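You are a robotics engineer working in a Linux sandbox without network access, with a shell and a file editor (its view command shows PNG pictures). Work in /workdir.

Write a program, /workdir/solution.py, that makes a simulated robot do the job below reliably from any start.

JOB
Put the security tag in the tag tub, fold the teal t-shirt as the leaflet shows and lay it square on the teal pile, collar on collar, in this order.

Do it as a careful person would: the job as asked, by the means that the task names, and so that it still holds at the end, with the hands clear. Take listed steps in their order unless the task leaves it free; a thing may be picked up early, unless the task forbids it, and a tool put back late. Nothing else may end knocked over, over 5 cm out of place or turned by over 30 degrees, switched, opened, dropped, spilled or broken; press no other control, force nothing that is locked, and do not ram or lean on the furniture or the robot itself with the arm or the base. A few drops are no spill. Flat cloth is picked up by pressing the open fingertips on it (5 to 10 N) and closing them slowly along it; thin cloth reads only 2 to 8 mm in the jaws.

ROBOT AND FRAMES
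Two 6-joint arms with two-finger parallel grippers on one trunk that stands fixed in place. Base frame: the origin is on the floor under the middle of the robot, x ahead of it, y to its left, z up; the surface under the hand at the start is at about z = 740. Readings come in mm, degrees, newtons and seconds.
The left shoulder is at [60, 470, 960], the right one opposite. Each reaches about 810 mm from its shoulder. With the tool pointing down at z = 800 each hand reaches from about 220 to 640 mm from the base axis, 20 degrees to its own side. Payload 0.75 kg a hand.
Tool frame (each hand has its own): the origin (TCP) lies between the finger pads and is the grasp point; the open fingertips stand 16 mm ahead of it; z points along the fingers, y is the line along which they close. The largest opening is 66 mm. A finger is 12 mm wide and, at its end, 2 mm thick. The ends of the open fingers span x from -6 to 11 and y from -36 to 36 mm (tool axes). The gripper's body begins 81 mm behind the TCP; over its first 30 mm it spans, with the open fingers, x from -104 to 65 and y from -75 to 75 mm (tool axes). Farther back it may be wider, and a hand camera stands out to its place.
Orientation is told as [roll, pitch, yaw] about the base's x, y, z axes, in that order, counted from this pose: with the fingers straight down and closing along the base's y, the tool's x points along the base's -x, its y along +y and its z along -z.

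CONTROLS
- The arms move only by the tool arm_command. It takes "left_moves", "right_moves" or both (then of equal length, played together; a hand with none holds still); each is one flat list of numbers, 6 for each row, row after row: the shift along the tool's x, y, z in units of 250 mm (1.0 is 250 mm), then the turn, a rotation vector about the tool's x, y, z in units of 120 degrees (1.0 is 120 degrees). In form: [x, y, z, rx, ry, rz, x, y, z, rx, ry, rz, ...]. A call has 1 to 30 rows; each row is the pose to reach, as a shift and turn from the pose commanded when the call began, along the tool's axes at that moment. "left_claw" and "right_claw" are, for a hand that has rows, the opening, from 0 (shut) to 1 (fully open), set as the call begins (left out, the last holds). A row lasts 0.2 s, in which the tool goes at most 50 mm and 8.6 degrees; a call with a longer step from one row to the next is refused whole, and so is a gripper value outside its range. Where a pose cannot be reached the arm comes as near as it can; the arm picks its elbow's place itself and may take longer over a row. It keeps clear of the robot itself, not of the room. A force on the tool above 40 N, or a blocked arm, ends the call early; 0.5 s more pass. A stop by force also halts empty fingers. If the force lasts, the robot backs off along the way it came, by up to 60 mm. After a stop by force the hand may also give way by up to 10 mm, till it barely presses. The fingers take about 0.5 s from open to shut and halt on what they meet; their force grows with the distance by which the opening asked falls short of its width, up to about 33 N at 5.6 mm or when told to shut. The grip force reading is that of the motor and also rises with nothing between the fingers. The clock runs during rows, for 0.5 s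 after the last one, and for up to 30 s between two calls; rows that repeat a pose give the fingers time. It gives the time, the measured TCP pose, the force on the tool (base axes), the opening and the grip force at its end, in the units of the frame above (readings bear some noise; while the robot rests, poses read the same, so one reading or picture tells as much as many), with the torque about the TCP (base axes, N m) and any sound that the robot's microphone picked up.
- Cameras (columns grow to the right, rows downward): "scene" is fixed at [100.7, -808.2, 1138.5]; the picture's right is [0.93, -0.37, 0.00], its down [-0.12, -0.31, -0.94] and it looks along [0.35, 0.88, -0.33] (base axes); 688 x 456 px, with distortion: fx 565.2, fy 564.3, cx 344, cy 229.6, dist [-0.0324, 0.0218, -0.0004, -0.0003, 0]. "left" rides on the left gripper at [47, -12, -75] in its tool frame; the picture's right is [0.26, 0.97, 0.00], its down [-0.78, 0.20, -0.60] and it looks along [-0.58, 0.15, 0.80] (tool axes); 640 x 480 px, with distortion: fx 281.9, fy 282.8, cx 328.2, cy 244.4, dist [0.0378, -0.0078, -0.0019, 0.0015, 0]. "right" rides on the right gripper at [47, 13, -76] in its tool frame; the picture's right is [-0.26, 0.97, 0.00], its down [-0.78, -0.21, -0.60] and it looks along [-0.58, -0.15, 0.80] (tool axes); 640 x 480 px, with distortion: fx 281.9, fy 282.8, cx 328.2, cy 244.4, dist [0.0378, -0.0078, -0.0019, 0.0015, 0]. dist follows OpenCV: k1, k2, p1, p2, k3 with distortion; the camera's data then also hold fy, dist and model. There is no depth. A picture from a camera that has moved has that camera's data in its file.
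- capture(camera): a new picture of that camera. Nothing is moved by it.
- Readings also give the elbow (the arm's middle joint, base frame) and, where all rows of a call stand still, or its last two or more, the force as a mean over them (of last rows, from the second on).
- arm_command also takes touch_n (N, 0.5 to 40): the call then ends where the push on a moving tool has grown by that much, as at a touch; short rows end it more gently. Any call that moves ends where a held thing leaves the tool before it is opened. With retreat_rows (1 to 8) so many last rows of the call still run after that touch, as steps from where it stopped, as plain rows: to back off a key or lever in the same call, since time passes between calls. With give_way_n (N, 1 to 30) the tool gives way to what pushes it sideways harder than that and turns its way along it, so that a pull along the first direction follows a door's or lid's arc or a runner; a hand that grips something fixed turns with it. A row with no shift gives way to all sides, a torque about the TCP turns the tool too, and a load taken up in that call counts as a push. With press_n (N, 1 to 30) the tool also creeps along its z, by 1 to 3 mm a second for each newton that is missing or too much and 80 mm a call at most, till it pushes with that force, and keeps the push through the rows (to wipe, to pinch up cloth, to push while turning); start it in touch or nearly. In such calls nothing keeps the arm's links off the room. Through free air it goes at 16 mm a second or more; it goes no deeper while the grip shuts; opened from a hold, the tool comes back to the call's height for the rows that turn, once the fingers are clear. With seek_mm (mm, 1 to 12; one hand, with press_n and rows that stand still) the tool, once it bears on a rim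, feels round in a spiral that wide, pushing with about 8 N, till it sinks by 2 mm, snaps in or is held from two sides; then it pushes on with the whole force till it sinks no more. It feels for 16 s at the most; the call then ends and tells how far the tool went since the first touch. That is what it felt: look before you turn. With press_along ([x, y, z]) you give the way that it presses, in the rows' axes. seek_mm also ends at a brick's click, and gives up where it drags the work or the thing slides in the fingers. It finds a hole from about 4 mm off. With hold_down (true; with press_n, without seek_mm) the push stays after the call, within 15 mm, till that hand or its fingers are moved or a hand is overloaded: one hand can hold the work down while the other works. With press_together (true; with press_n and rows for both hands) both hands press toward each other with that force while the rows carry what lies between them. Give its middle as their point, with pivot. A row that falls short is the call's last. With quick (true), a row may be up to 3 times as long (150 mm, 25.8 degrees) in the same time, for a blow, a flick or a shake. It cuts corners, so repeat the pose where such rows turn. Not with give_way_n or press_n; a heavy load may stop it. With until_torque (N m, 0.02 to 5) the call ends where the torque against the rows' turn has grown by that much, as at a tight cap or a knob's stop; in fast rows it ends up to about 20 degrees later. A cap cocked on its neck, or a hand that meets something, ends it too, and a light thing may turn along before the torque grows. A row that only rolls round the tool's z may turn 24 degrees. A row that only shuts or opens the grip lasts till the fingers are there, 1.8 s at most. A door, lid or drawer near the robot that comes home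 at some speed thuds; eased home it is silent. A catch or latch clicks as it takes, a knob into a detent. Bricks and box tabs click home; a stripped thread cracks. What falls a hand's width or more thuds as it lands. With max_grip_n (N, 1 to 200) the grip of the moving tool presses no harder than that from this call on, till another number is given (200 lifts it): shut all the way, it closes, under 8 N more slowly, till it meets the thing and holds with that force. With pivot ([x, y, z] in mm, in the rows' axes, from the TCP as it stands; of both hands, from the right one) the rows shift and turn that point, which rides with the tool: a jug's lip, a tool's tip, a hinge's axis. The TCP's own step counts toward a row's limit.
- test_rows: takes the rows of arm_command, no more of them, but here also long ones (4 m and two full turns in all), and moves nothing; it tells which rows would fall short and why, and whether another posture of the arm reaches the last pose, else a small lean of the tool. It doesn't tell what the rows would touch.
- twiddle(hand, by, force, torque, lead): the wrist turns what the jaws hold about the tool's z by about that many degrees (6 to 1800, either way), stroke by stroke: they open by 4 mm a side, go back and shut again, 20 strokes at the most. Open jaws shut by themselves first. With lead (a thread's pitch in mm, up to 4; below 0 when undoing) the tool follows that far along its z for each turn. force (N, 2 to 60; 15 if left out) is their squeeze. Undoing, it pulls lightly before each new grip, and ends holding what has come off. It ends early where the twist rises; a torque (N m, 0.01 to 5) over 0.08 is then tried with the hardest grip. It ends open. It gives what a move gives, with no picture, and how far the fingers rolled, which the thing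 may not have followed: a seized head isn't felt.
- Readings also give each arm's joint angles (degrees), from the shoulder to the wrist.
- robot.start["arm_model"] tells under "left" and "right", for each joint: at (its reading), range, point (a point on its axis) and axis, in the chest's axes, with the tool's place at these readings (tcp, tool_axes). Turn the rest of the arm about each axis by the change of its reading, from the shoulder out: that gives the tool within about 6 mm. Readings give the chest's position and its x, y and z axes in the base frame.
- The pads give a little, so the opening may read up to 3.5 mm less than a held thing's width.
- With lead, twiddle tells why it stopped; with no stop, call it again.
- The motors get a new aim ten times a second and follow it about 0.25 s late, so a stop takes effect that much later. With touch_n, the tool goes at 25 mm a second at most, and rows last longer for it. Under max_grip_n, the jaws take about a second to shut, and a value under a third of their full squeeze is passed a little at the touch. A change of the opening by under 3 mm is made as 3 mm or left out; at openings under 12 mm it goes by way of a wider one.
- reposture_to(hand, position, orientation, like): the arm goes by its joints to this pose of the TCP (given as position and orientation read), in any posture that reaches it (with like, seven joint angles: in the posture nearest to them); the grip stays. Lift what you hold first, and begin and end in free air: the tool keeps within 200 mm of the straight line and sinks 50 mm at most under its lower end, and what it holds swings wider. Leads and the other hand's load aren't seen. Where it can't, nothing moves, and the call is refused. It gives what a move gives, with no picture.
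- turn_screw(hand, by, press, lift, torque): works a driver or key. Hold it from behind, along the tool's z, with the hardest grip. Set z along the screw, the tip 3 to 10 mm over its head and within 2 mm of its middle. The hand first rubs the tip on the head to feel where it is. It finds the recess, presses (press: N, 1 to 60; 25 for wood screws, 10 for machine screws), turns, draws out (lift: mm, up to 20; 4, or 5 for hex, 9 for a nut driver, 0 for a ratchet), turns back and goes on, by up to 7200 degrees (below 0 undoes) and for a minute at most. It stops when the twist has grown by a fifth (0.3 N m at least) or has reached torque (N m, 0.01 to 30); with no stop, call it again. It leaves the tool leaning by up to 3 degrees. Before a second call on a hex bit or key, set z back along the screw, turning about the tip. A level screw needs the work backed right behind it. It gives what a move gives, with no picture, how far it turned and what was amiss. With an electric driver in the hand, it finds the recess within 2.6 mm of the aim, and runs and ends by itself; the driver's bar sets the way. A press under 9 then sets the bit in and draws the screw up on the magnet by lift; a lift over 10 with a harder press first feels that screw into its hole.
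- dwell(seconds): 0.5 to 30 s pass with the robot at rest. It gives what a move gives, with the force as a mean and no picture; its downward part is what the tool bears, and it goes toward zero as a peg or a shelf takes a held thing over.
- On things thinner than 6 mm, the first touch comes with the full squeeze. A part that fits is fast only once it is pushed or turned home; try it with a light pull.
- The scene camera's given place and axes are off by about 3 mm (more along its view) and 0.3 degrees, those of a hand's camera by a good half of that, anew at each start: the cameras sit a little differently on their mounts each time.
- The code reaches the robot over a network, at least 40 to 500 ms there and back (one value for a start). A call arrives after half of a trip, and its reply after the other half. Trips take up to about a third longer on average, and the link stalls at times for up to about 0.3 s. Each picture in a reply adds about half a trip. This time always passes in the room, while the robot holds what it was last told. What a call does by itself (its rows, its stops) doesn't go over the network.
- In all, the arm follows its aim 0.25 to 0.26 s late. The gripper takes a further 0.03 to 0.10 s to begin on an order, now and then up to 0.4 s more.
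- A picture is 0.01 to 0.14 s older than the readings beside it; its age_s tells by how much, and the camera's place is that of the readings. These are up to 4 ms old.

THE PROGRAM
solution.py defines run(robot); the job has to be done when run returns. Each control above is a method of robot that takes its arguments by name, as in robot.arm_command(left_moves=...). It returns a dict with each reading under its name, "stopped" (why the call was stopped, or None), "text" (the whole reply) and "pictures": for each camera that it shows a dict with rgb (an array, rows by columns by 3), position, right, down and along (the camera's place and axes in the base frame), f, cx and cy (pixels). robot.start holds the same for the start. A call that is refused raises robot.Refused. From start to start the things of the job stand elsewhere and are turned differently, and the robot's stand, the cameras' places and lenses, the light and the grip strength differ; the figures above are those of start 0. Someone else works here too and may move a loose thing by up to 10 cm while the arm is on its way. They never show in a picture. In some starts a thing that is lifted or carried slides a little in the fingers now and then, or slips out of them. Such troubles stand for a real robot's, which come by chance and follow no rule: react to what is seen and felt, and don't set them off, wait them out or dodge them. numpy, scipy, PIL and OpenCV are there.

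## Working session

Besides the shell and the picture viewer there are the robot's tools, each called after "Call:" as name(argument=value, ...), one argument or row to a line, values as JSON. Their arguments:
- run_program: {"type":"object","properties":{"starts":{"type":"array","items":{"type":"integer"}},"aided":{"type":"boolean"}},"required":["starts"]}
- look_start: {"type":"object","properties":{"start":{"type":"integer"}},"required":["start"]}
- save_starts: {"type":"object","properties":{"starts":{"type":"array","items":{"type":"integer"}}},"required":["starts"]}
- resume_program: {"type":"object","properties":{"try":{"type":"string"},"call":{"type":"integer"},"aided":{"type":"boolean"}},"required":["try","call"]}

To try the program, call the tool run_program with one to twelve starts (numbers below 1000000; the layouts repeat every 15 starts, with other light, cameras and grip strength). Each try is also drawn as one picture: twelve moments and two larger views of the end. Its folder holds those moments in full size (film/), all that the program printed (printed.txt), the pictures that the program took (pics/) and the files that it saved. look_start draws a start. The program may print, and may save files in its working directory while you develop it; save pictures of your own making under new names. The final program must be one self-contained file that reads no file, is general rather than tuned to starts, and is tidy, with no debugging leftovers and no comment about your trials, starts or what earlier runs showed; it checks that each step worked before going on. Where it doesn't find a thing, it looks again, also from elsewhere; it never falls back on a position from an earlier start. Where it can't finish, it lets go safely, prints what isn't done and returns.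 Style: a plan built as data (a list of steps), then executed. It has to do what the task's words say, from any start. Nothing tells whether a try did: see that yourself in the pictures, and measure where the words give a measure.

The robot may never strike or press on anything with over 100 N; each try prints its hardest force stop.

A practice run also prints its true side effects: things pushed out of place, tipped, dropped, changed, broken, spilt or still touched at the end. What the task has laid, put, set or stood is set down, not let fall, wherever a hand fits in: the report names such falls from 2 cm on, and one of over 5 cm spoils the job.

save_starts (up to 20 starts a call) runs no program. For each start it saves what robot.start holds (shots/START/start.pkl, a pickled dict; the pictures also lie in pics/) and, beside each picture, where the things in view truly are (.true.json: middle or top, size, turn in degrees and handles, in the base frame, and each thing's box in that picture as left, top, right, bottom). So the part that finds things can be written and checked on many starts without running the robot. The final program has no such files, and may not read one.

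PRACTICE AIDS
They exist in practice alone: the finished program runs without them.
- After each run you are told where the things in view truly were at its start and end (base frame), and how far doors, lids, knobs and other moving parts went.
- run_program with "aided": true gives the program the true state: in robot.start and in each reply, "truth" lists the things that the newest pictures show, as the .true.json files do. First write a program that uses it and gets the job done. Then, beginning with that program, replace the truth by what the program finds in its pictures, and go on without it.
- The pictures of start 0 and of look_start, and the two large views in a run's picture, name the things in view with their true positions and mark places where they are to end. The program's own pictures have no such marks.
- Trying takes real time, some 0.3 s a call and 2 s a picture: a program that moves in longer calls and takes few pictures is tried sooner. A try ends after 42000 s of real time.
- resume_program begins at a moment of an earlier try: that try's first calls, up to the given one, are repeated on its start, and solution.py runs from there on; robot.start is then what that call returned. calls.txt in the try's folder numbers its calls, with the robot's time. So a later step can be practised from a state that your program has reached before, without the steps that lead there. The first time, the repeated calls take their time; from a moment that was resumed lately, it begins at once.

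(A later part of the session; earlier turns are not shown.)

```bash
cd /workdir/dev && for r in 052_start44 053_start30 054_start223 055_start212; do echo $r; cat ../runs/$r/notes.txt; done; python3 s16.py ov_laid 5 52:44 53:30 54:223 55:212
```

```text
052_start44
STATE 44 262.4
  1 capture {'camera': 'scene'}
    SHIRT [[474.0, -32.0, 811.0], [517.0, -109.0, 819.0], [483.0, -124.0, 807.0], [499.0, -106.0, 829.0]] neck [538.0, -61.0, 804.0] top 837.0 open 0.31
  2 capture {'camera': 'right'}
#### x
  3 t=263.7 w=4 l n=1 at=[ 329.5  191.  1095.5  -19.9    0.2   -0.5] miss=[ 0.5 -1.1 -5.5] F=[-0.6  0.3  1.6] g=65.9 gf=0.1 
  3 t=263.7 w=4 r n=1 at=[ 341.3 -110.9 1098.3   32.7   -6.2   -0.3] miss=[ 2.  -3.6  1.7] F=[10.4 14.1 10. ] g=65.9 gf=0.1 
  4 capture {'camera': 'right'}
#### ov laid
   overhang Jut(far=np.float64(15.309376131968037), toward=270, point=array([  63.9, -108.7])) 848.0
  5 t=267.2 w=7 r n=13 at=[ 510.7 -100.9  965.7  122.5    6.     5.4] miss=[ 3.1 -5.5  3.3] F=[-18.2 -14.1  -7. ] g=65.9 gf=0.1 
  6 t=268.6 w=9 r n=4 at=[ 511.  -102.4  836.6  122.9   -0.7   -0.2] miss=[ 2.9 -4.   2.5] F=[2.  2.9 4.1] g=30.0 gf=0.0 
  7 t=269.9 w=18 r n=3 at=[ 512.7 -104.4  809.1  122.3    0.1    0.3] miss=[ 1.4 -2.  -0.2] F=[0.2 1.  7.3] g=30.4 gf=1.2 
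  8 t=270.7 w=28 r n=1 at=[ 512.7 -104.4  809.1  122.3    0.1    0.3] miss=[ 1.4 -2.  -0.2] F=[-8.6 -5.6  8.9] g=30.4 gf=1.2 
  9 t=271.7 w=41 r n=2 at=[512.1 -97.9 809.5 121.1   0.7   0.1] miss=[-8.2  7.9 -0.7] F=[-15.8 -15.9   3.6] g=30.0 gf=0.4 
 10 t=273.4 w=54 r n=5 at=[502.1 -94.  880.9 121.5   1.1   0.9] miss=[ 1.2  3.6 18.1] F=[-1.5 -1.7 -5.5] g=30.0 gf=0.1 
 11 t=276.7 w=55 l n=13 at=[ 329.5  191.2 1095.4  -20.     0.1   -0.6] miss=[ 0.5 -1.4 -5.4] F=[-1.5  0.3  1.4] g=65.9 gf=0.0 
 11 t=276.7 w=55 r n=13 at=[ 346.1 -116.4 1093.5   31.7   -5.9   -0.2] miss=[-2.8  2.1  6.5] F=[ 1.8  0.6 -3.9] g=65.9 gf=0.1 
 12 capture {'camera': 'right'}
#### ov laid
   overhang Jut(far=np.float64(12.3407646119623), toward=270, point=array([  72.7, -105.9])) 832.0
 13 t=280.2 w=59 r n=13 at=[ 515.9 -102.1  966.6  121.8    7.6    6. ] miss=[-2.2 -1.2  2.4] F=[-0.2  0.6  2.5] g=65.9 gf=0.1 
 14 t=281.7 w=60 r n=4 at=[ 512.6 -104.2  834.9  121.7    0.2    0.2] miss=[0.9 0.8 4.1] F=[2.3 3.3 3.2] g=30.0 gf=0.0 
 15 t=282.9 w=66 r n=3 at=[ 514.3 -104.2  810.2  122.     0.1   -0.2] miss=[-0.8  0.7 -1.3] F=[-2.4 -1.6  5.9] g=30.0 gf=0.2 
 16 t=283.8 w=73 r n=1 at=[ 514.7 -104.   808.6  122.1    0.1   -0.2] miss=[-1.2  0.5  0.3] F=[-16.1 -13.4   7. ] g=30.2 gf=0.3 
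 17 t=284.8 w=83 r n=2 at=[513.4 -96.  809.  121.3   0.3  -0.2] miss=[-8.6  6.3 -0.2] F=[-14.9 -15.9   3.8] g=30.0 gf=0.3 
 18 t=286.5 w=98 r n=5 at=[503.5 -91.2 882.  121.9   1.5   1.1] miss=[ 0.9  1.2 17.1] F=[-1.8 -1.6 -5.9] g=30.0 gf=0.1 
 19 t=289.8 w=100 l n=12 at=[ 329.5  191.2 1095.4  -20.     0.1   -0.6] miss=[ 0.5 -1.4 -5.4] F=[-2.5  0.7  1.3] g=65.9 gf=0.0 
 19 t=289.8 w=100 r n=12 at=[ 347.6 -116.3 1095.4   31.7   -6.1   -0.2] miss=[-4.3  1.9  4.6] F=[ 5.4  5.3 -1.1] g=65.9 gf=0.0 
 20 capture {'camera': 'right'}
#### ov laid
   overhang Jut(far=np.float64(10.431991620422963), toward=270, point=array([  84.5, -103.9])) 848.0
 21 t=293.3 w=104 r n=13 at=[ 513.3 -100.   964.7  122.     6.7    5.5] miss=[-1.  -1.8  4.3] F=[-18.3 -13.7  -5.2] g=65.9 gf=0.1 
 22 t=294.8 w=106 r n=4 at=[ 514.3 -101.5  834.5  122.2    0.    -0. ] miss=[-1.9 -0.3  4.5] F=[2.1 3.1 3.1] g=30.0 gf=0.0 
 23 t=296.0 w=113 r n=3 at=[ 512.8 -103.1  809.9  122.1    0.2   -0.1] miss=[-0.4  1.3 -1. ] F=[3.8 3.9 4.8] g=30.0 gf=0.4 
 24 t=296.8 w=123 r n=1 at=[ 513.4 -102.6  808.8  122.2    0.3    0.1] miss=[-1.   0.8  0.1] F=[3.5 2.6 7.6] g=30.2 gf=0.4 
 25 t=297.9 w=137 r n=2 at=[510.3 -94.9 808.7 121.    0.3  -0. ] miss=[-5.5  5.4  0.2] F=[-11.9 -12.8   3.2] g=30.0 gf=0.0 
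 26 t=299.8 w=152 r n=5 at=[502.6 -91.6 885.  121.6   1.7   1.4] miss=[ 1.7  1.8 14.1] F=[12.5 10.5 -1.3] g=30.0 gf=0.1 
 27 t=302.9 w=153 l n=12 at=[ 329.5  191.3 1095.4  -20.     0.    -0.6] miss=[ 0.5 -1.4 -5.4] F=[-1.1  1.1  1. ] g=65.9 gf=0.1 
 27 t=302.9 w=153 r n=12 at=[ 345.3 -114.8 1094.8   31.8   -6.    -0.5] miss=[-2.   0.3  5.2] F=[ 0.8 -1.2 -5.5] g=65.9 gf=0.1 
 28 capture {'camera': 'right'}
#### ov laid
   overhang Jut(far=np.float64(3.872692787228914), toward=90, point=array([16.8, 97.4])) 800.0
053_start30
STATE 30 228.7
  1 capture {'camera': 'scene'}
    SHIRT [[513.0, -35.0, 817.0], [573.0, -77.0, 810.0], [534.0, -94.0, 810.0], [512.0, 6.0, 803.0]] neck [588.0, -45.0, 804.0] top 836.0 open 0.32
  2 capture {'camera': 'right'}
#### x
  3 t=229.7 w=4 l n=1 at=[ 330.4  189.7 1094.9  -20.2    0.3   -0.7] miss=[-0.3  0.2 -4.8] F=[-4.4  3.9 -5. ] g=65.9 gf=0.3 
  3 t=229.7 w=4 r n=1 at=[ 399.4 -118.2 1099.4   40.5   -0.4    5.8] miss=[-1.  -0.5  0.6] F=[12.8 12.   9.5] g=65.9 gf=0.0 
  4 capture {'camera': 'right'}
#### ov laid
   overhang Jut(far=np.float64(18.567074345549415), toward=90, point=array([ 37.1, 112.3])) 928.0
  5 t=233.1 w=7 r n=13 at=[481.6 -24.8 974.  130.2  11.3  11.9] miss=[-0.7 -2.3 -4.4] F=[-14.1 -14.9  -5.1] g=65.9 gf=0.1 
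  6 t=234.4 w=8 r n=4 at=[483.  -24.  844.1 130.6   5.4   5.4] miss=[-2.  -3.  -4.4] F=[ 1.2 -0.2  3.3] g=30.1 gf=0.1 
  7 t=236.0 w=19 r n=5 at=[481.6 -24.6 810.9 130.6   4.4   4.6] miss=[-0.7 -2.5 -2.2] F=[7.5 7.  7.5] g=29.8 gf=0.2 
  8 t=237.0 w=33 r n=2 at=[487.6 -33.1 810.  130.8   3.6   4.5] miss=[  7.7 -11.1  -1.3] F=[11.6 16.7  4.5] g=29.8 gf=0.1 
  9 t=238.6 w=49 r n=5 at=[492.3 -45.1 889.7 130.1   6.2   6.4] miss=[2.9 0.6 9.8] F=[13.2 13.4 -0.8] g=30.1 gf=0.1 
 10 t=241.6 w=50 l n=12 at=[ 330.2  189.5 1095.4  -20.2    0.2   -0.9] miss=[-0.1  0.3 -5.3] F=[-5.8  4.3 -5.7] g=65.9 gf=0.1 
 10 t=241.6 w=50 r n=12 at=[ 396.1 -120.5 1094.5   40.1   -0.9    5.7] miss=[2.2 1.7 5.5] F=[11.8 11.2  7.6] g=65.9 gf=0.1 
 11 capture {'camera': 'right'}
#### ov laid
   overhang Jut(far=np.float64(18.26755379363584), toward=90, point=array([ 43.1, 112. ])) 960.0
 12 t=245.0 w=55 r n=13 at=[484.7 -25.6 969.6 129.5  11.9  12.8] miss=[0.9 2.2 0.2] F=[-12.8 -13.5  -4.8] g=65.9 gf=0.1 
 13 t=246.4 w=56 r n=4 at=[484.9 -22.4 839.7 130.2   5.9   6.4] miss=[ 0.6 -1.   0.1] F=[1.6 2.4 3.8] g=30.1 gf=0.0 
 14 t=247.8 w=69 r n=4 at=[485.5 -22.1 810.9 130.3   5.2   5.5] miss=[ 0.1 -1.4 -2.1] F=[10.2 10.6  8.3] g=30.1 gf=0.8 
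 15 t=248.8 w=86 r n=2 at=[496.8 -35.3 812.2 130.    4.7   5. ] miss=[ 3.  -5.1 -3.5] F=[-15.3 -13.5   1.7] g=30.1 gf=0.0 
 16 t=250.4 w=100 r n=5 at=[495.9 -43.5 887.1 130.    6.6   6.5] miss=[ 3.6  2.6 12.5] F=[ 0.8  1.1 -5.9] g=30.1 gf=0.0 
 17 t=253.5 w=102 l n=12 at=[ 330.3  189.5 1095.4  -20.2    0.2   -0.9] miss=[-0.2  0.3 -5.3] F=[-5.7  4.1 -6. ] g=65.9 gf=0.1 
 17 t=253.5 w=102 r n=12 at=[ 394.4 -121.4 1095.4   39.8   -0.8    5.5] miss=[3.9 2.6 4.6] F=[13.  13.3  9.3] g=65.9 gf=0.1 
 18 capture {'camera': 'right'}
#### ov laid
   overhang Jut(far=np.float64(22.54833453214458), toward=270, point=array([  82.9, -115.9])) 896.0
 19 t=256.7 w=106 r n=12 at=[567.8 -92.7 970.1 -50.2  17.6  13.6] miss=[3.3 1.4 0.1] F=[-16.3 -12.5  -4.6] g=65.9 gf=0.0 
 20 t=258.1 w=108 r n=4 at=[569.8 -92.4 837.8 -50.7  10.1   7.8] miss=[1.2 1.  2.4] F=[-17.8 -12.6   0.2] g=30.1 gf=0.1 
 21 t=259.6 w=120 r n=5 at=[573.7 -91.2 813.5 -50.3  10.6   7.8] miss=[-2.4 -0.1 -4.8] F=[-8.2 -6.2  5.2] g=29.8 gf=0.1 
 22 t=260.8 w=134 r n=3 at=[560.6 -73.4 813.6 -50.4  10.7   8. ] miss=[-6.2  2.5 -4.8] F=[15.2  8.2  2.4] g=29.8 gf=0.1 
 23 t=262.4 w=154 r n=5 at=[554.2 -70.9 893.6 -50.   12.7  10.1] miss=[-0.2 -0.2  6.6] F=[17.9 13.7 -0.7] g=30.1 gf=0.0 
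 24 t=265.4 w=156 l n=12 at=[ 330.5  189.6 1095.8  -20.2    0.2   -0.9] miss=[-0.4  0.2 -5.7] F=[-5.9  4.6 -6.4] g=65.9 gf=0.1 
 24 t=265.4 w=156 r n=12 at=[ 399.6 -120.6 1099.1   40.2   -0.1    5.7] miss=[-1.1  1.8  0.9] F=[13.9 12.7  8.4] g=65.9 gf=0.2 
 25 capture {'camera': 'right'}
#### ov laid
   overhang Jut(far=np.float64(18.214546908587153), toward=90, point=array([ 53.3, 111.7])) 848.0
 26 t=268.9 w=161 r n=13 at=[494.3 -16.7 973.4 130.2  14.7  15. ] miss=[-0.5 -0.3 -3.3] F=[-2.3 -2.7  0.8] g=65.9 gf=0.1 
 27 t=270.3 w=162 r n=4 at=[494.8 -15.7 843.6 130.4   8.4   8.1] miss=[-1.1 -1.4 -3.5] F=[-12.  -13.2   1.2] g=30.1 gf=0.0 
 28 t=271.9 w=175 r n=5 at=[492.3 -14.8 811.6 130.5   7.3   7.7] miss=[ 1.4 -2.2 -2.9] F=[9.8 8.3 9.5] g=30.1 gf=0.3 
 29 t=272.9 w=192 r n=2 at=[500.7 -24.4 811.6 130.7   7.    7.5] miss=[ 7.1 -9.6 -2.9] F=[10.9 16.   4. ] g=29.8 gf=0.0 
 30 t=274.4 w=210 r n=5 at=[503.9 -39.6 884.2 130.    8.7   8.5] miss=[ 3.6  5.1 15.6] F=[ 0.4  2.1 -4.9] g=30.1 gf=0.1 
 31 t=277.6 w=212 l n=12 at=[ 330.5  189.6 1095.8  -20.2    0.2   -0.9] miss=[-0.4  0.2 -5.7] F=[-5.5  4.5 -5.3] g=65.9 gf=0.1 
 31 t=277.6 w=212 r n=12 at=[ 395.8 -122.3 1093.2   40.3   -1.2    5.4] miss=[2.4 3.5 6.8] F=[12.1 13.1  8. ] g=65.9 gf=0.0 
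 32 capture {'camera': 'right'}
#### ov laid
   overhang Jut(far=np.float64(16.928971689214066), toward=90, point=array([ 64.9, 110.3])) 896.0
054_start223
STATE 223 266.3
  1 capture {'camera': 'scene'}
    SHIRT [[473.0, -60.0, 812.0], [507.0, -150.0, 812.0], [531.0, -142.0, 803.0], [454.0, -118.0, 813.0]] neck [526.0, -43.0, 797.0] top 837.0 open 0.32
  2 capture {'camera': 'right'}
#### x
  3 t=268.0 w=5 l n=1 at=[ 330.   191.  1092.9  -19.3    0.    -0.5] miss=[-0.1 -1.1 -3. ] F=[ 5.2 -3.9  4.4] g=65.9 gf=0.0 
  3 t=268.0 w=5 r n=1 at=[ 329.9 -100.2 1099.4   22.6   -6.    -0.2] miss=[ 0.2 -2.3  0.6] F=[ -9.8 -12.6  -8.7] g=65.7 gf=0.0 
  4 capture {'camera': 'right'}
#### ov laid
   overhang Jut(far=np.float64(13.437917069384355), toward=90, point=array([ 82.2, 106.7])) 736.0
  5 t=272.1 w=9 r n=13 at=[463.3 -26.  963.8 112.8   5.7  10.6] miss=[ 1.4 -9.4  5.5] F=[-14.2 -14.4  -4.7] g=65.7 gf=0.1 
  6 t=273.7 w=11 r n=4 at=[462.2 -30.2 832.8 113.1  -0.9   3.4] miss=[ 2.4 -5.3  6.5] F=[-15.2 -14.4  -0.4] g=29.7 gf=0.0 
  7 t=275.2 w=21 r n=4 at=[466.1 -33.  813.1 112.3  -0.7   3.1] miss=[-1.1 -2.3 -4.2] F=[-8.1 -7.9  2.7] g=29.7 gf=0.3 
  8 t=276.2 w=31 r n=1 at=[466.3 -32.8 811.1 112.3  -0.7   3.1] miss=[-1.3 -2.5 -2.2] F=[-9.  -9.2  3.5] g=29.9 gf=0.9 
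  9 t=277.3 w=44 r n=2 at=[468.  -41.2 809.7 112.5   0.3   1.2] miss=[  3.4 -10.1  -1. ] F=[13.2 16.9  3.6] g=29.5 gf=0.0 
 10 t=278.9 w=56 r n=4 at=[469.2 -50.7 886.1 112.1   1.8   1.9] miss=[ 1.9 -1.2 12.9] F=[ 4.5  5.8 -3.6] g=29.7 gf=0.1 
 11 t=282.2 w=58 l n=12 at=[ 330.   191.1 1092.7  -19.3    0.    -0.4] miss=[ 0.  -1.2 -2.8] F=[ 4.1 -3.1  4.7] g=65.9 gf=0.1 
 11 t=282.2 w=58 r n=12 at=[ 334.8 -102.8 1099.9   21.7   -5.8   -0. ] miss=[-4.7  0.4  0.1] F=[ 1.5 -0.1 -4.5] g=65.7 gf=0.1 
 12 capture {'camera': 'right'}
#### ov laid
   overhang Jut(far=np.float64(13.004711833138046), toward=270, point=array([  90.2, -106.5])) 704.0
 13 t=285.8 w=62 r n=12 at=[ 501.5 -117.6  966.4  111.5    2.5    2.2] miss=[-1.9 -4.1  2.6] F=[-15.2 -11.8  -4.8] g=65.7 gf=0.2 
 14 t=287.4 w=64 r n=4 at=[ 501.7 -118.4  837.3  111.7   -0.2    0.1] miss=[-2.1 -3.4  1.6] F=[-0.3  1.6  3.2] g=29.7 gf=0.1 
 15 t=288.8 w=74 r n=3 at=[ 499.6 -120.7  811.4  112.3    0.2    0.2] miss=[ 0.2 -1.  -1.9] F=[-0.5  0.7  5.1] g=29.7 gf=0.1 
 16 t=289.7 w=88 r n=1 at=[ 499.8 -120.8  810.2  112.3    0.3    0.3] miss=[-0.  -0.9 -0.7] F=[1.3 1.5 8. ] g=29.9 gf=0.0 
 17 t=291.1 w=109 r n=2 at=[ 496.5 -108.4  809.   111.5    0.5   -0. ] miss=[-3.   2.4  0.4] F=[-12.1 -11.7   2.6] g=29.7 gf=0.1 
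 18 t=292.6 w=125 r n=4 at=[ 492.8 -108.3  888.3  111.6   -0.3   -0.5] miss=[ 0.4  2.1 10.7] F=[ 2.9  0.6 -3.9] g=29.7 gf=0.0 
 19 t=295.8 w=129 l n=12 at=[ 330.   191.1 1092.7  -19.3    0.    -0.4] miss=[ 0.  -1.2 -2.8] F=[ 5.1 -3.3  4.2] g=65.9 gf=0.1 
 19 t=295.8 w=129 r n=12 at=[ 330.8 -106.8 1096.9   22.1   -5.6    0. ] miss=[-0.5  4.4  3.2] F=[-1.6 -1.4 -4.7] g=65.7 gf=0.0 
 20 capture {'camera': 'right'}
#### ov laid
   overhang Jut(far=np.float64(13.751317491848624), toward=0, point=array([127.4, -73. ])) 736.0
 21 t=298.1 w=132 r n=6 at=[ 499.9 -131.1  961.3   21.9    1.8    1.5] miss=[2.8 1.3 7.7] F=[-10.2  -7.2  -1.9] g=65.7 gf=0.1 
 22 t=299.6 w=134 r n=4 at=[ 502.6 -129.2  836.5   22.1    0.1    0.2] miss=[ 0.3 -0.4  2.5] F=[0.7 0.2 3.7] g=29.7 gf=0.0 
 23 t=301.0 w=141 r n=3 at=[ 503.6 -129.3  811.5   22.2    0.    -0.1] miss=[-0.7 -0.4 -1.8] F=[-4.3 -3.3  6.3] g=29.5 gf=0.0 
 24 t=302.0 w=152 r n=1 at=[ 504.  -129.   809.8   22.2    0.2    0. ] miss=[-1.1 -0.7 -0.2] F=[7.2 5.7 9.7] g=29.5 gf=0.0 
 25 t=303.1 w=167 r n=2 at=[ 491.8 -136.9  811.4   21.6    0.9    0.5] miss=[-5.2  0.8 -1.3] F=[13.3  8.7  3.1] g=29.5 gf=0.1 
 26 t=304.6 w=184 r n=4 at=[ 484.3 -139.7  889.3   21.7   -0.4   -0.4] miss=[2.  3.3 9.7] F=[ 1.4  1.1 -5.6] g=29.7 gf=0.1 
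 27 t=306.8 w=185 l n=7 at=[ 330.   191.1 1092.7  -19.3    0.    -0.4] miss=[ 0.  -1.2 -2.8] F=[ 4.8 -4.1  3.7] g=65.9 gf=0.1 
 27 t=306.8 w=185 r n=7 at=[ 333.7 -105.8 1090.5   22.1   -6.    -0.7] miss=[-3.6  3.2  9.6] F=[-2.7 -5.  -4.6] g=65.7 gf=0.0 
 28 capture {'camera': 'right'}
#### ov laid
   overhang Jut(far=np.float64(15.384309633751627), toward=270, point=array([  47.4, -108.7])) 608.0
 29 t=310.4 w=189 r n=12 at=[ 485.6 -131.2  967.8  111.9    0.5    0.3] miss=[-1.3  0.9  1.2] F=[-7.8 -5.2 -1.2] g=65.7 gf=0.2 
 30 t=312.0 w=190 r n=4 at=[ 484.  -132.8  835.   112.3   -0.1   -0.2] miss=[0.2 2.4 4. ] F=[0.9 0.7 3.2] g=29.7 gf=0.2 
 31 t=313.4 w=199 r n=3 at=[ 486.2 -131.2  811.7  112.1    0.3    0.1] miss=[-2.   0.9 -1.6] F=[ 0.7 -0.1  5.3] g=29.7 gf=0.3 
 32 t=314.3 w=212 r n=1 at=[ 486.1 -131.2  810.2  112.1    0.4    0.1] miss=[-1.8  0.9 -0.1] F=[1.6 0.5 7.7] g=29.9 gf=1.0 
 33 t=315.5 w=229 r n=2 at=[ 480.3 -115.2  809.5  111.4    0.6    0.2] miss=[-3.2  2.9  0.4] F=[-10.3 -10.1   2.9] g=29.5 gf=0.0 
 34 t=317.1 w=245 r n=4 at=[ 476.9 -112.3  888.   111.2   -0.1   -0.3] miss=[ 0.  -0.2 11. ] F=[ 1.9  0.4 -5. ] g=29.7 gf=0.0 
 35 t=320.3 w=247 l n=12 at=[ 330.   191.1 1092.7  -19.3    0.    -0.4] miss=[ 0.  -1.2 -2.8] F=[ 5.1 -3.4  3.9] g=65.9 gf=0.1 
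 35 t=320.3 w=247 r n=12 at=[ 332.7 -103.3 1090.    21.7   -6.1   -0.6] miss=[-2.6  0.7 10.1] F=[ 1.3 -0.6 -3.8] g=65.7 gf=0.1 
 36 capture {'camera': 'right'}
#### ov laid
   overhang Jut(far=np.float64(15.384309633751627), toward=270, point=array([  35.8, -108.9])) 592.0
055_start212
STATE 212 251.8
  1 capture {'camera': 'scene'}
    SHIRT [[532.0, -53.0, 808.0], [521.0, -101.0, 810.0], [524.0, -143.0, 813.0], [494.0, -97.0, 834.0]] neck [517.0, -31.0, 817.0] top 840.0 open 0.29
  2 capture {'camera': 'right'}
#### x
  3 t=253.1 w=5 l n=1 at=[ 329.   190.9 1094.8  -19.8    0.1   -0.4] miss=[ 1.1 -1.  -4.8] F=[-6.4  6.3 -5.7] g=66.0 gf=0.1 
  3 t=253.1 w=5 r n=1 at=[ 357.1 -108.3 1099.9   29.2   -5.2    1. ] miss=[-1.5 -1.3  0.1] F=[-10.4 -13.7  -9.5] g=65.6 gf=0.0 
  4 capture {'camera': 'right'}
#### ov laid
   overhang Jut(far=np.float64(16.68151429353648), toward=90, point=array([ 65., 110.])) 736.0
  5 t=257.0 w=10 r n=14 at=[477.7 -20.  968.  119.1  -5.4  27.7] miss=[ 1.8 -3.9  3.4] F=[-5.3 -3.9 -1.6] g=65.6 gf=0.0 
  6 t=258.5 w=11 r n=4 at=[479.4 -18.1 843.8 119.4 -10.9  21.8] miss=[ 0.3 -5.7 -2.4] F=[2.1 0.4 4.1] g=29.6 gf=0.1 
  7 t=260.1 w=27 r n=5 at=[475.3 -21.4 811.6 119.5 -12.   21.4] miss=[ 4.1 -2.3 -1.1] F=[-7.3 -6.3  7.7] g=30.0 gf=0.7 
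  8 t=261.2 w=40 r n=2 at=[479.8 -30.1 811.7 119.9 -10.   17.8] miss=[  9.5 -11.5  -1.6] F=[-3.4  0.6  1.6] g=29.6 gf=0.0 
  9 t=262.8 w=57 r n=4 at=[488.9 -44.1 885.8 118.9  -7.1  19. ] miss=[ 0.3  1.9 15.2] F=[12.3  9.8 -1.9] g=29.6 gf=0.0 
 10 t=266.1 w=59 l n=13 at=[ 329.1  191.  1094.8  -19.8    0.1   -0.4] miss=[ 1.  -1.1 -4.8] F=[-6.6  5.9 -6. ] g=66.0 gf=0.1 
 10 t=266.1 w=59 r n=13 at=[ 359.3 -112.5 1097.2   29.    -4.9    1.3] miss=[-3.5  2.9  2.8] F=[14.  14.   8.8] g=65.6 gf=0.0 
 11 capture {'camera': 'right'}
#### ov laid
   overhang Jut(far=np.float64(13.484537970552452), toward=270, point=array([  29. , -106.9])) 752.0
 12 t=269.4 w=64 r n=12 at=[ 493.  -127.8  971.8  119.1    1.6    1.2] miss=[ 2.2  1.9 -2.8] F=[3.2 3.2 4.4] g=65.6 gf=0.0 
 13 t=270.9 w=66 r n=4 at=[ 494.  -128.4  836.1  119.4   -0.4   -0.3] miss=[0.9 2.3 3. ] F=[0.1 0.6 4.3] g=29.6 gf=0.1 
 14 t=272.2 w=80 r n=3 at=[ 497.  -125.6  812.7  119.3    0.1    0.3] miss=[-1.9 -0.3 -3.1] F=[1.6 1.6 7.8] g=29.6 gf=0.0 
 15 t=273.2 w=95 r n=2 at=[ 496.1 -118.4  813.3  117.9    0.6   -0.1] miss=[-9.4  7.8 -3.6] F=[-11.7 -11.    5.4] g=29.6 gf=0.1 
 16 t=274.7 w=112 r n=4 at=[ 486.8 -110.7  891.4  118.6   -0.3   -0.5] miss=[-0.3 -0.1  7.7] F=[ 1.8  1.8 -4.9] g=29.6 gf=0.0 
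 17 t=277.8 w=114 l n=12 at=[ 329.1  191.1 1094.9  -19.8    0.1   -0.4] miss=[ 1.  -1.2 -4.9] F=[-5.8  5.7 -4.4] g=66.0 gf=0.1 
 17 t=277.8 w=114 r n=12 at=[ 359.4 -109.6 1094.3   29.    -5.4    0.8] miss=[-3.8 -0.1  5.7] F=[ 1.7  0.8 -4.9] g=65.6 gf=0.0 
 18 capture {'camera': 'right'}
#### ov laid
   overhang Jut(far=np.float64(13.484537970552452), toward=270, point=array([  32.2, -106.8])) 752.0
 19 t=281.1 w=118 r n=12 at=[ 498.4 -121.9  967.   118.5    2.2    1.9] miss=[-0.5 -2.4  2. ] F=[-11.5  -7.8  -3.3] g=65.6 gf=0.0 
 20 t=282.6 w=119 r n=4 at=[ 498.4 -123.1  835.9  119.    -0.2    0.1] miss=[-0.6 -1.2  3.1] F=[1.  1.4 4.7] g=29.6 gf=0.1 
 21 t=283.8 w=129 r n=3 at=[ 498.7 -123.5  813.9  119.1    0.4    0.3] miss=[-0.6 -0.8 -4.3] F=[0.7 1.8 5.9] g=29.6 gf=0.2 
 22 t=284.6 w=141 r n=1 at=[ 498.8 -123.2  812.6  119.1    0.5    0.3] miss=[-0.7 -1.  -3. ] F=[0.4 0.6 8.1] g=29.6 gf=0.1 
 23 t=285.7 w=158 r n=2 at=[ 497.1 -118.   813.2  117.8    1.     0.1] miss=[-7.4  9.1 -3.6] F=[-11.1 -12.1   4. ] g=29.6 gf=0.1 
 24 t=287.1 w=180 r n=4 at=[ 488.7 -110.6  891.1  118.6   -0.3   -0.5] miss=[0.6 1.4 8. ] F=[ 1.6  1.2 -5.7] g=29.6 gf=0.1 
 25 t=290.2 w=182 l n=12 at=[ 329.1  191.1 1094.9  -19.8    0.1   -0.4] miss=[ 1.  -1.2 -4.9] F=[-6.5  5.6 -5.1] g=66.0 gf=0.1 
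 25 t=290.2 w=182 r n=12 at=[ 357.3 -109.5 1096.    29.    -4.9    0.9] miss=[-1.5 -0.2  4. ] F=[8.  7.9 2.1] g=65.6 gf=0.0 
 26 capture {'camera': 'right'}
#### ov laid
   overhang Jut(far=np.float64(12.324919663353214), toward=270, point=array([  30.5, -105.9])) 672.0
 27 t=293.5 w=186 r n=12 at=[ 496.2 -123.   970.7  118.7    2.6    1.9] miss=[-0.  -1.3 -1.7] F=[-2.5 -1.2  1.4] g=65.6 gf=0.0 
 28 t=295.0 w=187 r n=4 at=[ 495.6 -124.5  838.1  118.9    0.2    0.1] miss=[0.4 0.2 0.9] F=[2.5 0.8 4.1] g=29.6 gf=0.1 
 29 t=296.2 w=196 r n=3 at=[ 496.6 -123.5  813.1  119.     0.4    0.3] miss=[-0.5 -0.8 -3.5] F=[0.3 2.6 6.3] g=29.6 gf=0.1 
 30 t=297.1 w=210 r n=1 at=[ 497.1 -123.2  812.3  119.     0.5    0.4] miss=[-1.  -1.  -2.7] F=[0.8 1.2 7.9] g=29.6 gf=0.0 
 31 t=298.1 w=226 r n=2 at=[ 497.2 -119.1  812.6  117.7    0.4   -0.1] miss=[-9.2  9.  -3. ] F=[-7.4 -9.8  6.4] g=29.6 gf=0.1 
 32 t=299.6 w=243 r n=4 at=[ 488.1 -110.6  887.9  118.6   -0.4   -0.5] miss=[-0.2  0.4 11.2] F=[ 2.2  0.8 -4.9] g=29.6 gf=0.1 
 33 t=302.9 w=245 l n=12 at=[ 329.1  191.1 1094.9  -19.7    0.1   -0.4] miss=[ 1.  -1.2 -4.9] F=[-6.5  5.1 -5.4] g=66.0 gf=0.1 
 33 t=302.9 w=245 r n=12 at=[ 357.2 -111.2 1091.5   29.1   -5.1    0.6] miss=[-1.4  1.3  8.6] F=[7.9 8.2 2.1] g=65.6 gf=0.0 
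 34 capture {'camera': 'right'}
#### ov laid
   overhang Jut(far=np.float64(11.335676515900659), toward=270, point=array([  32.1, -104.9])) 704.0
44 ov laid [-110  -85] [  85 -120] [110  75] [-98  88] neck [108. -23.] W 209 top 35.0 pile [434 -99  32] low [-3. -4.  0.]
44 ov laid [-109  -85] [  89 -117] [110  76] [-98  88] neck [112. -21.] W 206 top 34.0 pile [434 -99  32] low [-3. -4.  0.]
44 ov laid [-109  -85] [  96 -111] [110  78] [-96  90] neck [115. -15.] W 201 top 34.0 pile [434 -99  32] low [-3. -4.  0.]
44 ov laid [-108  -86] [101 -99] [105  83] [-104   83] neck [116. -12.] W 182 top 37.0 pile [434 -99  32] low [-3. -4.  0.]
30 ov laid [-112  -84] [  91 -119] [100  94] [-104   94] neck [108. -30.] W 213 top 34.0 pile [486 -91  40] low [-5. -3.  0.]
30 ov laid [-112  -84] [  91 -121] [ 92 105] [-103   95] neck [111. -34.] W 225 top 34.0 pile [486 -91  40] low [-5. -3.  0.]
30 ov laid [-112  -84] [  91 -121] [ 84 117] [-101   94] neck [112. -35.] W 238 top 36.0 pile [486 -91  40] low [-5. -3.  0.]
30 ov laid [-109  -86] [102 -98] [ 84 117] [-102   95] neck [111. -23.] W 216 top 35.0 pile [486 -91  40] low [-5. -3.  0.]
30 ov laid [-108  -85] [102 -98] [ 88 116] [-101   95] neck [111. -20.] W 214 top 36.0 pile [486 -91  40] low [-5. -3.  0.]
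223 ov laid [-98 -90] [ 113 -108] [ 98 106] [-104   83] neck [119.  17.] W 214 top 35.0 pile [ 422 -103   22] low [ 1. -5.  0.]
223 ov laid [-98 -90] [ 113 -108] [103  98] [-96  91] neck [120.  12.] W 206 top 35.0 pile [ 422 -103   22] low [ 1. -5.  0.]
223 ov laid [-97 -90] [ 115 -103] [103  98] [-96  91] neck [121.  14.] W 200 top 35.0 pile [ 422 -103   22] low [ 1. -5.  0.]
223 ov laid [-100  -91] [ 103 -110] [103  97] [-103   84] neck [119.   9.] W 206 top 36.0 pile [ 422 -103   22] low [ 1. -5.  0.]
223 ov laid [-99 -90] [ 104 -103] [103  97] [-103   84] neck [119.  10.] W 200 top 35.0 pile [ 422 -103   22] low [ 1. -5.  0.]
212 ov laid [-104  -81] [110 -83] [ 79 112] [-94  86] neck [94. 26.] W 194 top 38.0 pile [447 -99  29] low [-3. -5.  0.]
212 ov laid [-104  -81] [110 -83] [ 81 104] [-91  88] neck [94. 17.] W 186 top 39.0 pile [447 -99  29] low [-3. -5.  0.]
212 ov laid [-102  -81] [112 -83] [ 81 105] [-91  88] neck [96. 20.] W 188 top 38.0 pile [447 -99  29] low [-3. -5.  0.]
212 ov laid [-102  -81] [111 -82] [ 81 106] [-91  88] neck [96. 20.] W 188 top 38.0 pile [447 -99  29] low [-3. -5.  0.]
212 ov laid [-101  -81] [112 -81] [ 81 106] [-91  88] neck [96. 21.] W 187 top 39.0 pile [447 -99  29] low [-3. -5.  0.]
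```

View /workdir/dev/z.png

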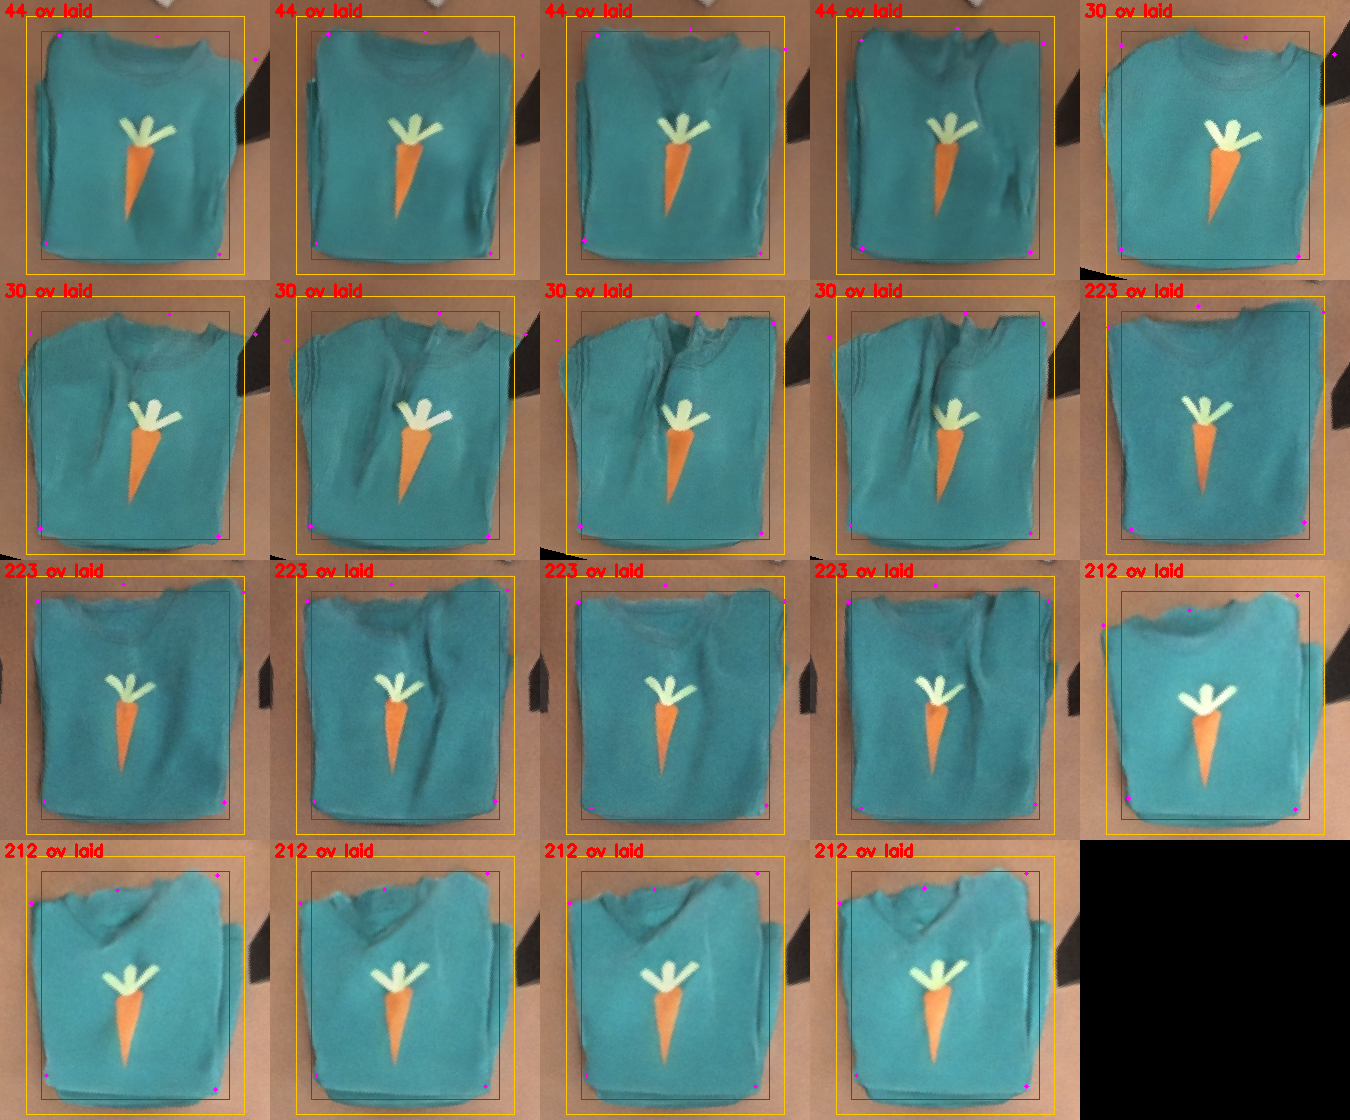

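```bash
cd /workdir/dev && cat p7_pat.txt; diff <(cat p[0-8].py | grep -v '#DEV$') final_040.py; cat m2.py; cat e14.py
```

```text
# ---------------------------------------------------------------- the pile
# The folded shirt keeps its shape only when both hands carry it, and the left one does not reach the pile.
# So the pile is slid toward the middle of the table to take the shirt, and then back to its place.

ASIDE = np.array([432.0, 168.0, 27.0])  # where the folded shirt waits beside the pile
CREEP = 0.4  # the share of the fingers' way along its side that a pushed pile follows


def arc(start, goal, share):
    """A pose on the arc that leads from one pose to another."""
    turn = goal[2] - start[2]
    chord = about_z((share - 1) * turn / 2)[:2, :2] @ (goal - start)[:2]
    return np.r_[start[:2] + chord * share * np.sinc(share * turn / 360) / np.sinc(turn / 360), start[2] + share * turn]


def course(start, goal):
    """The way from one pose to another: along the pile's length, and across it."""
    return within(goal, [start[0], start[1], (start[2] + goal[2]) / 2])


def find_pile(cell, views):
    mask = footprint([cell.pile.pose, cell.pile.pose if cell.home is None else cell.home], 260)
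    if not cell.laid:
        mask *= 1 - footprint(cell.folded.outline, 12)
    pile = find(views, "teal", PILE_WITH_SHIRT if cell.laid else PILE, 790, range(-48, 61, 6), mask, least=0.25)
    require(pile, "the pile is not to be seen")
    fit([pile], views, limits=(30, 20, 12, 8, 5))
    note('   pile', pile.pose, pile.support, piles())  #DEV
    cell.pile = pile


def see_pile(cell):
    y = cell.pile.pose[1]
    cell.views = cell.look_from({"left": way((380, 230), 1050, -45), "right": way((290, y + 30), 1100, 0)})
    cell.views += cell.look_from({"right": way((400, y - 130), 1100, 50)}) + cell.look("scene")
    find_pile(cell, cell.views)


def draw_aside(cell):
    see_pile(cell)
    spots = {"left": (42, np.clip(cell.folded.pose[0] - 270, 30, 56)), "right": (-84, -56)}  # clear of the trunk
    spots = K('spots', spots)  #DEV
    drag(cell, spots, cell.folded.pose, ASIDE, TABLE + 8, K('axis', 78), K('dopen', 24), K('yaws', {"left": 30}))
    cell.folded = cell.folded._replace(pose=ASIDE)


def see_packet_aside(cell):
    views = cell.look_from({"left": way((300, 170), 1090, 0), "right": way((330, -130), 1090, 20)})
    measure_packet(cell, views)
    pose = cell.folded.pose
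    require(distance(pose, ASIDE) < 35 and abs(pose[2] - ASIDE[2]) < 14, "the folded shirt has not come along")
    find_pile(cell, views + cell.views[1:])


def meeting_place(cell):
    """A pose for the pile that both hands reach well, and that it gets to clear of the other things."""
    free = sightings(cell.overview + cell.views, ["table"], TABLE) + footprint(cell.pile.points(), 30, solid=True)
    room = clearance(closed(free, 5) > footprint(cell.tub.points(), solid=True))
    ends = np.vstack([np.linspace((x, -94), (x, 94), 9) for x in (-115, 115)])
    start = cell.pile.pose

    def worth(goal):
        swept = np.array([placed(ends, arc(start, goal, share)) for share in np.linspace(0.1, 1, 19)])
        gap = pick(room, (swept - MAP_CORNER) / CELL).min()
        stretch = distance(placed((122, 60), goal), cell.arms["left"].shoulder)
        worth.last = gap, stretch, course(start, goal)  #DEV
        return (min(gap, 35) - 0.3 * max(stretch - 630, 0) - 0.02 * course(start, goal)[0] ** 2
                - 0.2 * abs(goal[2] - 22) - 0.5 * max(420 - goal[0], 0))

    goal = max((np.array([x, -95.0, turn]) for x in range(400, 520, 5) for turn in range(3, 43, 3)), key=worth)
    note('   meet', start, goal, worth(goal), worth.last)  #DEV
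    return goal


def push_pile(cell, side, goal, lean):
    """Pushes the pile along an arc with the backs of two open fingers, as far as the hand reaches."""
    hands, arm, start = cell.hands, cell.arms[side], cell.pile.pose
    along, across = course(start, goal)
    slide = np.clip(along / CREEP - along, -60, 60)
    behind = -np.sign(across)
    # A pile turns about a point that is the nearer, the farther off its middle it is pushed.
    lever = np.clip(7000 * np.radians(goal[2] - start[2]) / across, -35, 35) - 12

    def pusher(share, gap=0.0, up=0.0):
        pose = arc(start, goal, share)
        toward = pose[2] - 90 * behind
        spot = placed((lever + slide * (share - 0.5), behind * (97 + gap)), pose)
        point = way(spot, TABLE + 8 - 4 * share + up, toward)
        if side == "left":
            point = arm.within_reach(arm.leaning(point, toward, lean), toward)
        else:
            point = arm.within_reach(point + np.r_[0, 0, 0, 0, lean * heading(toward)])
        return {side: raised(point, 36 * abs(np.sin(np.radians(point[4:] @ heading(pose[2])))))}

    def reached(share):
        return distance(placed((lever, behind * 97), arc(start, goal, share)), arm.shoulder) < 700

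    end = max(filter(reached, np.linspace(0, 1, 41)), default=0.0)
    require(end > 0, f"the {side} hand does not reach the pile")
    hands.go(pusher(0, 30, 170), opening=OPENING)
    hands.go(pusher(0, 30, 25))
    hands.settle([side])
    cell.pile.values = np.array(arc(start, goal, end))
    hands.go(pusher(0, 18), *map(pusher, np.linspace(0, end, 9)), step=16)
    peek(cell, 'pushed', 'scene'); note(piles(), cell.pile.pose, lever, slide)  #DEV
    hands.go(pusher(end, 25, 8), pusher(end, 40, 170))


def fetch_pile(cell):
    if cell.home is None:
        cell.home = cell.pile.pose.copy()
    push_pile(cell, "right", meeting_place(cell), 20)


def see_both(cell):
    views = cell.look_from({"left": way((300, 130), 1090, 0), "right": way((330, -130), 1090, 20)})
    find_pile(cell, views + cell.look("scene"))
    tag('ov met')  #DEV
    measure_packet(cell, views)
    require(cell.pile.pose[1] > -135, "the pile has not come along")


def lay_on_pile(cell):
    """Hangs the folded shirt from its fold and lays it down on the pile, collar first."""
    hands, (start, length, widths, _) = cell.hands, cell.folded
    opening, tilt = 52 + 6 * cell.retries, 15
    goal = np.r_[placed((0, 3), cell.pile.pose), cell.pile.pose[2]]
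    half, hang = widths[0] / 2 - 30, PILE_LENGTH - 0.66 * opening + 4
    fold, top = -length / 2, PILE_TOP + hang + 35
    end = 0.66 * opening - PILE_LENGTH / 2 - 1

    def stop(pose, ahead, z):
        inward = (16, 21) if pose is start else (24, 15)
        return {side: cell.arms[side].within_reach(way(
            placed((ahead, sign * half), pose), z, pose[2] - 90,
            tilt * heading(pose[2]) + lean * heading(pose[2] - 90 * sign)))
            for side, sign, lean in zip(SIDES, (1, -1), inward)}

    grips = stop(start, fold - 4 + opening / 2, TABLE + 5 + opening / 2 * np.sin(np.radians(tilt)))
    hands.go(above(grips, 150))
    pinch(cell, grips, opening, 20)
    hands.go(stop(start, fold + 50, 810), stop(start, -fold - 85, TABLE + length - 50), stop(start, -fold - 80, top),
             step=22, eased=True)
    hands.go(stop(goal, 122, top), step=20, eased=True)
    hands.settle(SIDES)
    hands.stay(SIDES, 4)
    peek(cell, 'over pile', 'scene')  #DEV
    cell.laid = True
    hands.go(stop(goal, 122, PILE_TOP + hang + 12), stop(goal, 92, PILE_TOP + hang - 15),
             stop(goal, end + 50, PILE_TOP + 80), stop(goal, end, PILE_TOP + 24), step=16, eased=True)
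    hands.stay(SIDES, opening=40)
    hands.go(stop(goal, end - 30, PILE_TOP + 24), stop(goal, end - 55, PILE_TOP + 28),
             stop(goal, end - 55, PILE_TOP + 120), step=18)


def look_down_on_pile(cell):
    pose = cell.pile.pose
    cell.hands.go({"left": way((330, 190), 1090, -20), "right": way(placed((-85, 35), pose), 1100, pose[2], (-6, 0))},
                  opening=OPENING)
    cell.views = cell.look("right")
    peek(cell, 'ov laid')  #DEV
    cell.folded = cell.folded._replace(outline=silhouette(cell.views, PILE_TOP + 13))
    note('   overhang', overhang(cell), area(cell.views, "orange", placed(rounded_box(140, 100, 8, [(828, 0)]), pose)))  #DEV


def overhang(cell):
    points = within(cell.folded.outline, cell.pile.pose)
    return (np.abs(points) - [PILE_LENGTH / 2, PILE_WIDTH / 2]).max()


def see_shirt_on_pile(cell):
    require(cell.laid, "the shirt is not on the pile")
    look_down_on_pile(cell)
    require(overhang(cell) < 60, "the shirt hangs off the pile")


def square_up(cell):
    """Pats both sides at once where the shirt juts out most, just above the top of the pile."""
    hands, pose = cell.hands, cell.pile.pose

    def stop(ahead, half, up=4):
        return {side: cell.arms[side].within_reach(way(
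            placed((ahead, sign * half), pose), PILE_TOP + up, pose[2] - 90, 16 * heading(pose[2] - 90 * sign)))
            for side, sign in zip(SIDES, (1, -1))}

    for allowed in (7, 12, 14):
        points = within(cell.folded.outline, pose)
        ahead, out = farthest(np.c_[points[:, 0], np.abs(points[:, 1])], 90)
        if out < PILE_WIDTH / 2 + allowed:
            return
        ahead = np.clip(ahead, -75, 75)
        hands.go(stop(ahead, out + 40, 110), stop(ahead, out + 40), stop(ahead, out + 15), opening=30)
        for half in (103, 92):
            hands.settle(SIDES)
            hands.go(stop(ahead, half), step=10)
        hands.go(stop(ahead, out + 20, 12), stop(ahead, out + 40, 110), step=25)
        look_down_on_pile(cell)


def see_shirt_square(cell):
    require(overhang(cell) < 17, f"the shirt juts out {overhang(cell):.0f} mm over the pile")


def return_pile(cell):
    """The left hand pushes as far as it reaches; the right one then has room to go on."""
    if cell.home is None:
        return
    if cell.pile.pose[1] > -150:
        cell.hands.go({"right": way((400, -400), 1050, 0)})
        push_pile(cell, "left", cell.home, 35)
        cell.hands.go({"left": way((350, 250), 1000, -40)})
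        see_pile(cell)
    if abs(course(cell.pile.pose, cell.home)[1]) > 15:
        push_pile(cell, "right", cell.home - np.r_[8 * heading(cell.home[2] + 90), 0], 24)


def see_pile_home(cell):
    if cell.home is not None:
        see_pile(cell)
        cell.look_from({'right': way(placed((-85, 35), cell.pile.pose), 1100, cell.pile.pose[2], (-6, 0))}); peek(cell, 'ov end', 'scene')  #DEV
        require(distance(cell.pile.pose, cell.home) < 35 and abs(cell.pile.pose[2] - cell.home[2]) < 20,
                "the pile is not back in its place")
1029,1030d1028
< Jut = namedtuple("Jut", "far toward point")
< 
1048c1046
<     pile = find(views, "teal", PILE_WITH_SHIRT if cell.laid else PILE, 790, range(-48, 61, 6), mask, least=0.25)
---
>     pile = find(views, "teal", PILE_WITH_SHIRT if cell.laid else PILE, 790, range(-48, 61, 6), mask, least=0.35)
1063,1064c1061,1062
<     spots = {"left": (48, -45), "right": (-88, 50)}
<     drag(cell, spots, cell.folded.pose, ASIDE, TABLE + 8, 107, 24, {"left": 30})
---
>     spots = {"left": (42, np.clip(cell.folded.pose[0] - 270, 30, 56)), "right": (-84, -56)}  # clear of the trunk
>     drag(cell, spots, cell.folded.pose, ASIDE, TABLE + 8, 78, 24, {"left": 30})
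1180,1181c1178
< def jut(cell):
<     """Where the shirt juts out farthest over the pile, in the pile's frame."""
---
> def overhang(cell):
1183,1184c1180
<     return max(Jut((points @ heading(toward)).max() - size / 2, toward, farthest(points, toward))
<                for toward, size in zip((0, 90, 180, 270), 2 * (PILE_LENGTH, PILE_WIDTH)))
---
>     return (np.abs(points) - [PILE_LENGTH / 2, PILE_WIDTH / 2]).max()
1190c1186
<     require(jut(cell).far < 60, "the shirt hangs off the pile")
---
>     require(overhang(cell) < 60, "the shirt hangs off the pile")
1194,1198c1190,1201
<     """Draws in the edge that juts out most, with the fingertips on top of the shirt."""
<     pose = cell.pile.pose
<     for allowed in K('allowed', (7, 8, 10, 12)):
<         far, toward, point = jut(cell)
<         if far < allowed:
---
>     """Pats both sides at once where the shirt juts out most, just above the top of the pile."""
>     hands, pose = cell.hands, cell.pile.pose
> 
>     def stop(ahead, half, up=4):
>         return {side: cell.arms[side].within_reach(way(
>             placed((ahead, sign * half), pose), PILE_TOP + up, pose[2] - 90, 16 * heading(pose[2] - 90 * sign)))
>             for side, sign in zip(SIDES, (1, -1))}
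> 
>     for allowed in (7, 12, 14):
>         points = within(cell.folded.outline, pose)
>         ahead, out = farthest(np.c_[points[:, 0], np.abs(points[:, 1])], 90)
>         if out < PILE_WIDTH / 2 + allowed:
1200,1202c1203,1208
<         spot = np.clip(point - K('inside', 60) * heading(toward), (-70, -55), (65, 55))
<         goal = pose - np.r_[(far + K('more', 4)) * heading(pose[2] + toward), 0]
<         drag(cell, {"right": spot}, pose, goal, PILE_TOP + K('up', 17), toward + 90, 30, {})
---
>         ahead = np.clip(ahead, -75, 75)
>         hands.go(stop(ahead, out + 40, 110), stop(ahead, out + 40), stop(ahead, out + 15), opening=30)
>         for half in (103, 92):
>             hands.settle(SIDES)
>             hands.go(stop(ahead, half), step=10)
>         hands.go(stop(ahead, out + 20, 12), stop(ahead, out + 40, 110), step=25)
1207c1213
<     require(jut(cell).far < 15, f"the shirt juts out {jut(cell).far:.0f} mm over the pile")
---
>     require(overhang(cell) < 17, f"the shirt juts out {overhang(cell):.0f} mm over the pile")
1246c1252
<     Step("stroke it square", square_up, see_shirt_square, tries=1),
---
>     Step("pat it square", square_up, see_shirt_square, tries=1),
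"""m2.py RUN STARTS : the last straight-down picture of the laid shirt, and the scene camera's last picture"""
from m1 import *
ims=[]
for st in sys.argv[2:]:
    cell,P,view=load(int(sys.argv[1]),st)
    scenes=[i for i,q in enumerate(P) if q[1]=='scene']
    k=max(i for i in range(len(P)-1) if P[i][1]=='right' and P[i+1][1]=='left'); j=max(i for i in scenes if i<k)
    V=[view(*q) for q in P[j-2:j+1]]; pile=S.find(V,'teal',S.PILE,790,range(-48,61,6),S.footprint([(460,-110)]*2,170),least=0.2); S.fit([pile],V,limits=(30,20,12,8,5)); pose=pile.pose
    v=view(*P[k]); o=S.silhouette([v],815); pts=S.within(o,pose); p,L,W=S.oblong(o,pose[2])
    print(st,'pats',k-j-1,'LxW',np.ptp(pts,axis=0),'W back/front',W,'turn',round(p[2]-pose[2],1),'most out f/b/l/r',np.r_[pts[:,0].max(),-pts[:,0].min(),pts[:,1].max(),-pts[:,1].min()]-[114.5,114.5,94.5,94.5])
    X,Y=np.meshgrid(np.arange(140,-130,-1.),np.arange(120,-120,-1.),indexing='ij')
    im=np.ascontiguousarray(v.sample('rgb',S.placed(np.dstack([X,Y,np.full_like(X,815)]),pose)).astype(np.uint8))
    cv2.rectangle(im,(120-94,140-114),(120+94,140+114),(0,0,255),1); cv2.rectangle(im,(120-109,140-129),(120+109,140+129),(0,200,255),1); cv2.putText(im,st,(4,16),0,0.55,(0,0,255),2)
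    s=view(*P[scenes[-1]]); pos,ax=s.frame(); c=(np.r_[cell.pile.pose[:2],790]-pos)@ax; u=s.matrix@c/c[2]; r=165*s.matrix[0,0]/c[2]
    side=cv2.warpAffine(s.masks['rgb'],np.array([[r/140,0,u[0]-r],[0,r/140,u[1]-r*135/140]]),(280,270),flags=cv2.WARP_INVERSE_MAP|cv2.INTER_CUBIC)
    ims.append(np.hstack([im,side]))
grid(ims,3)
```

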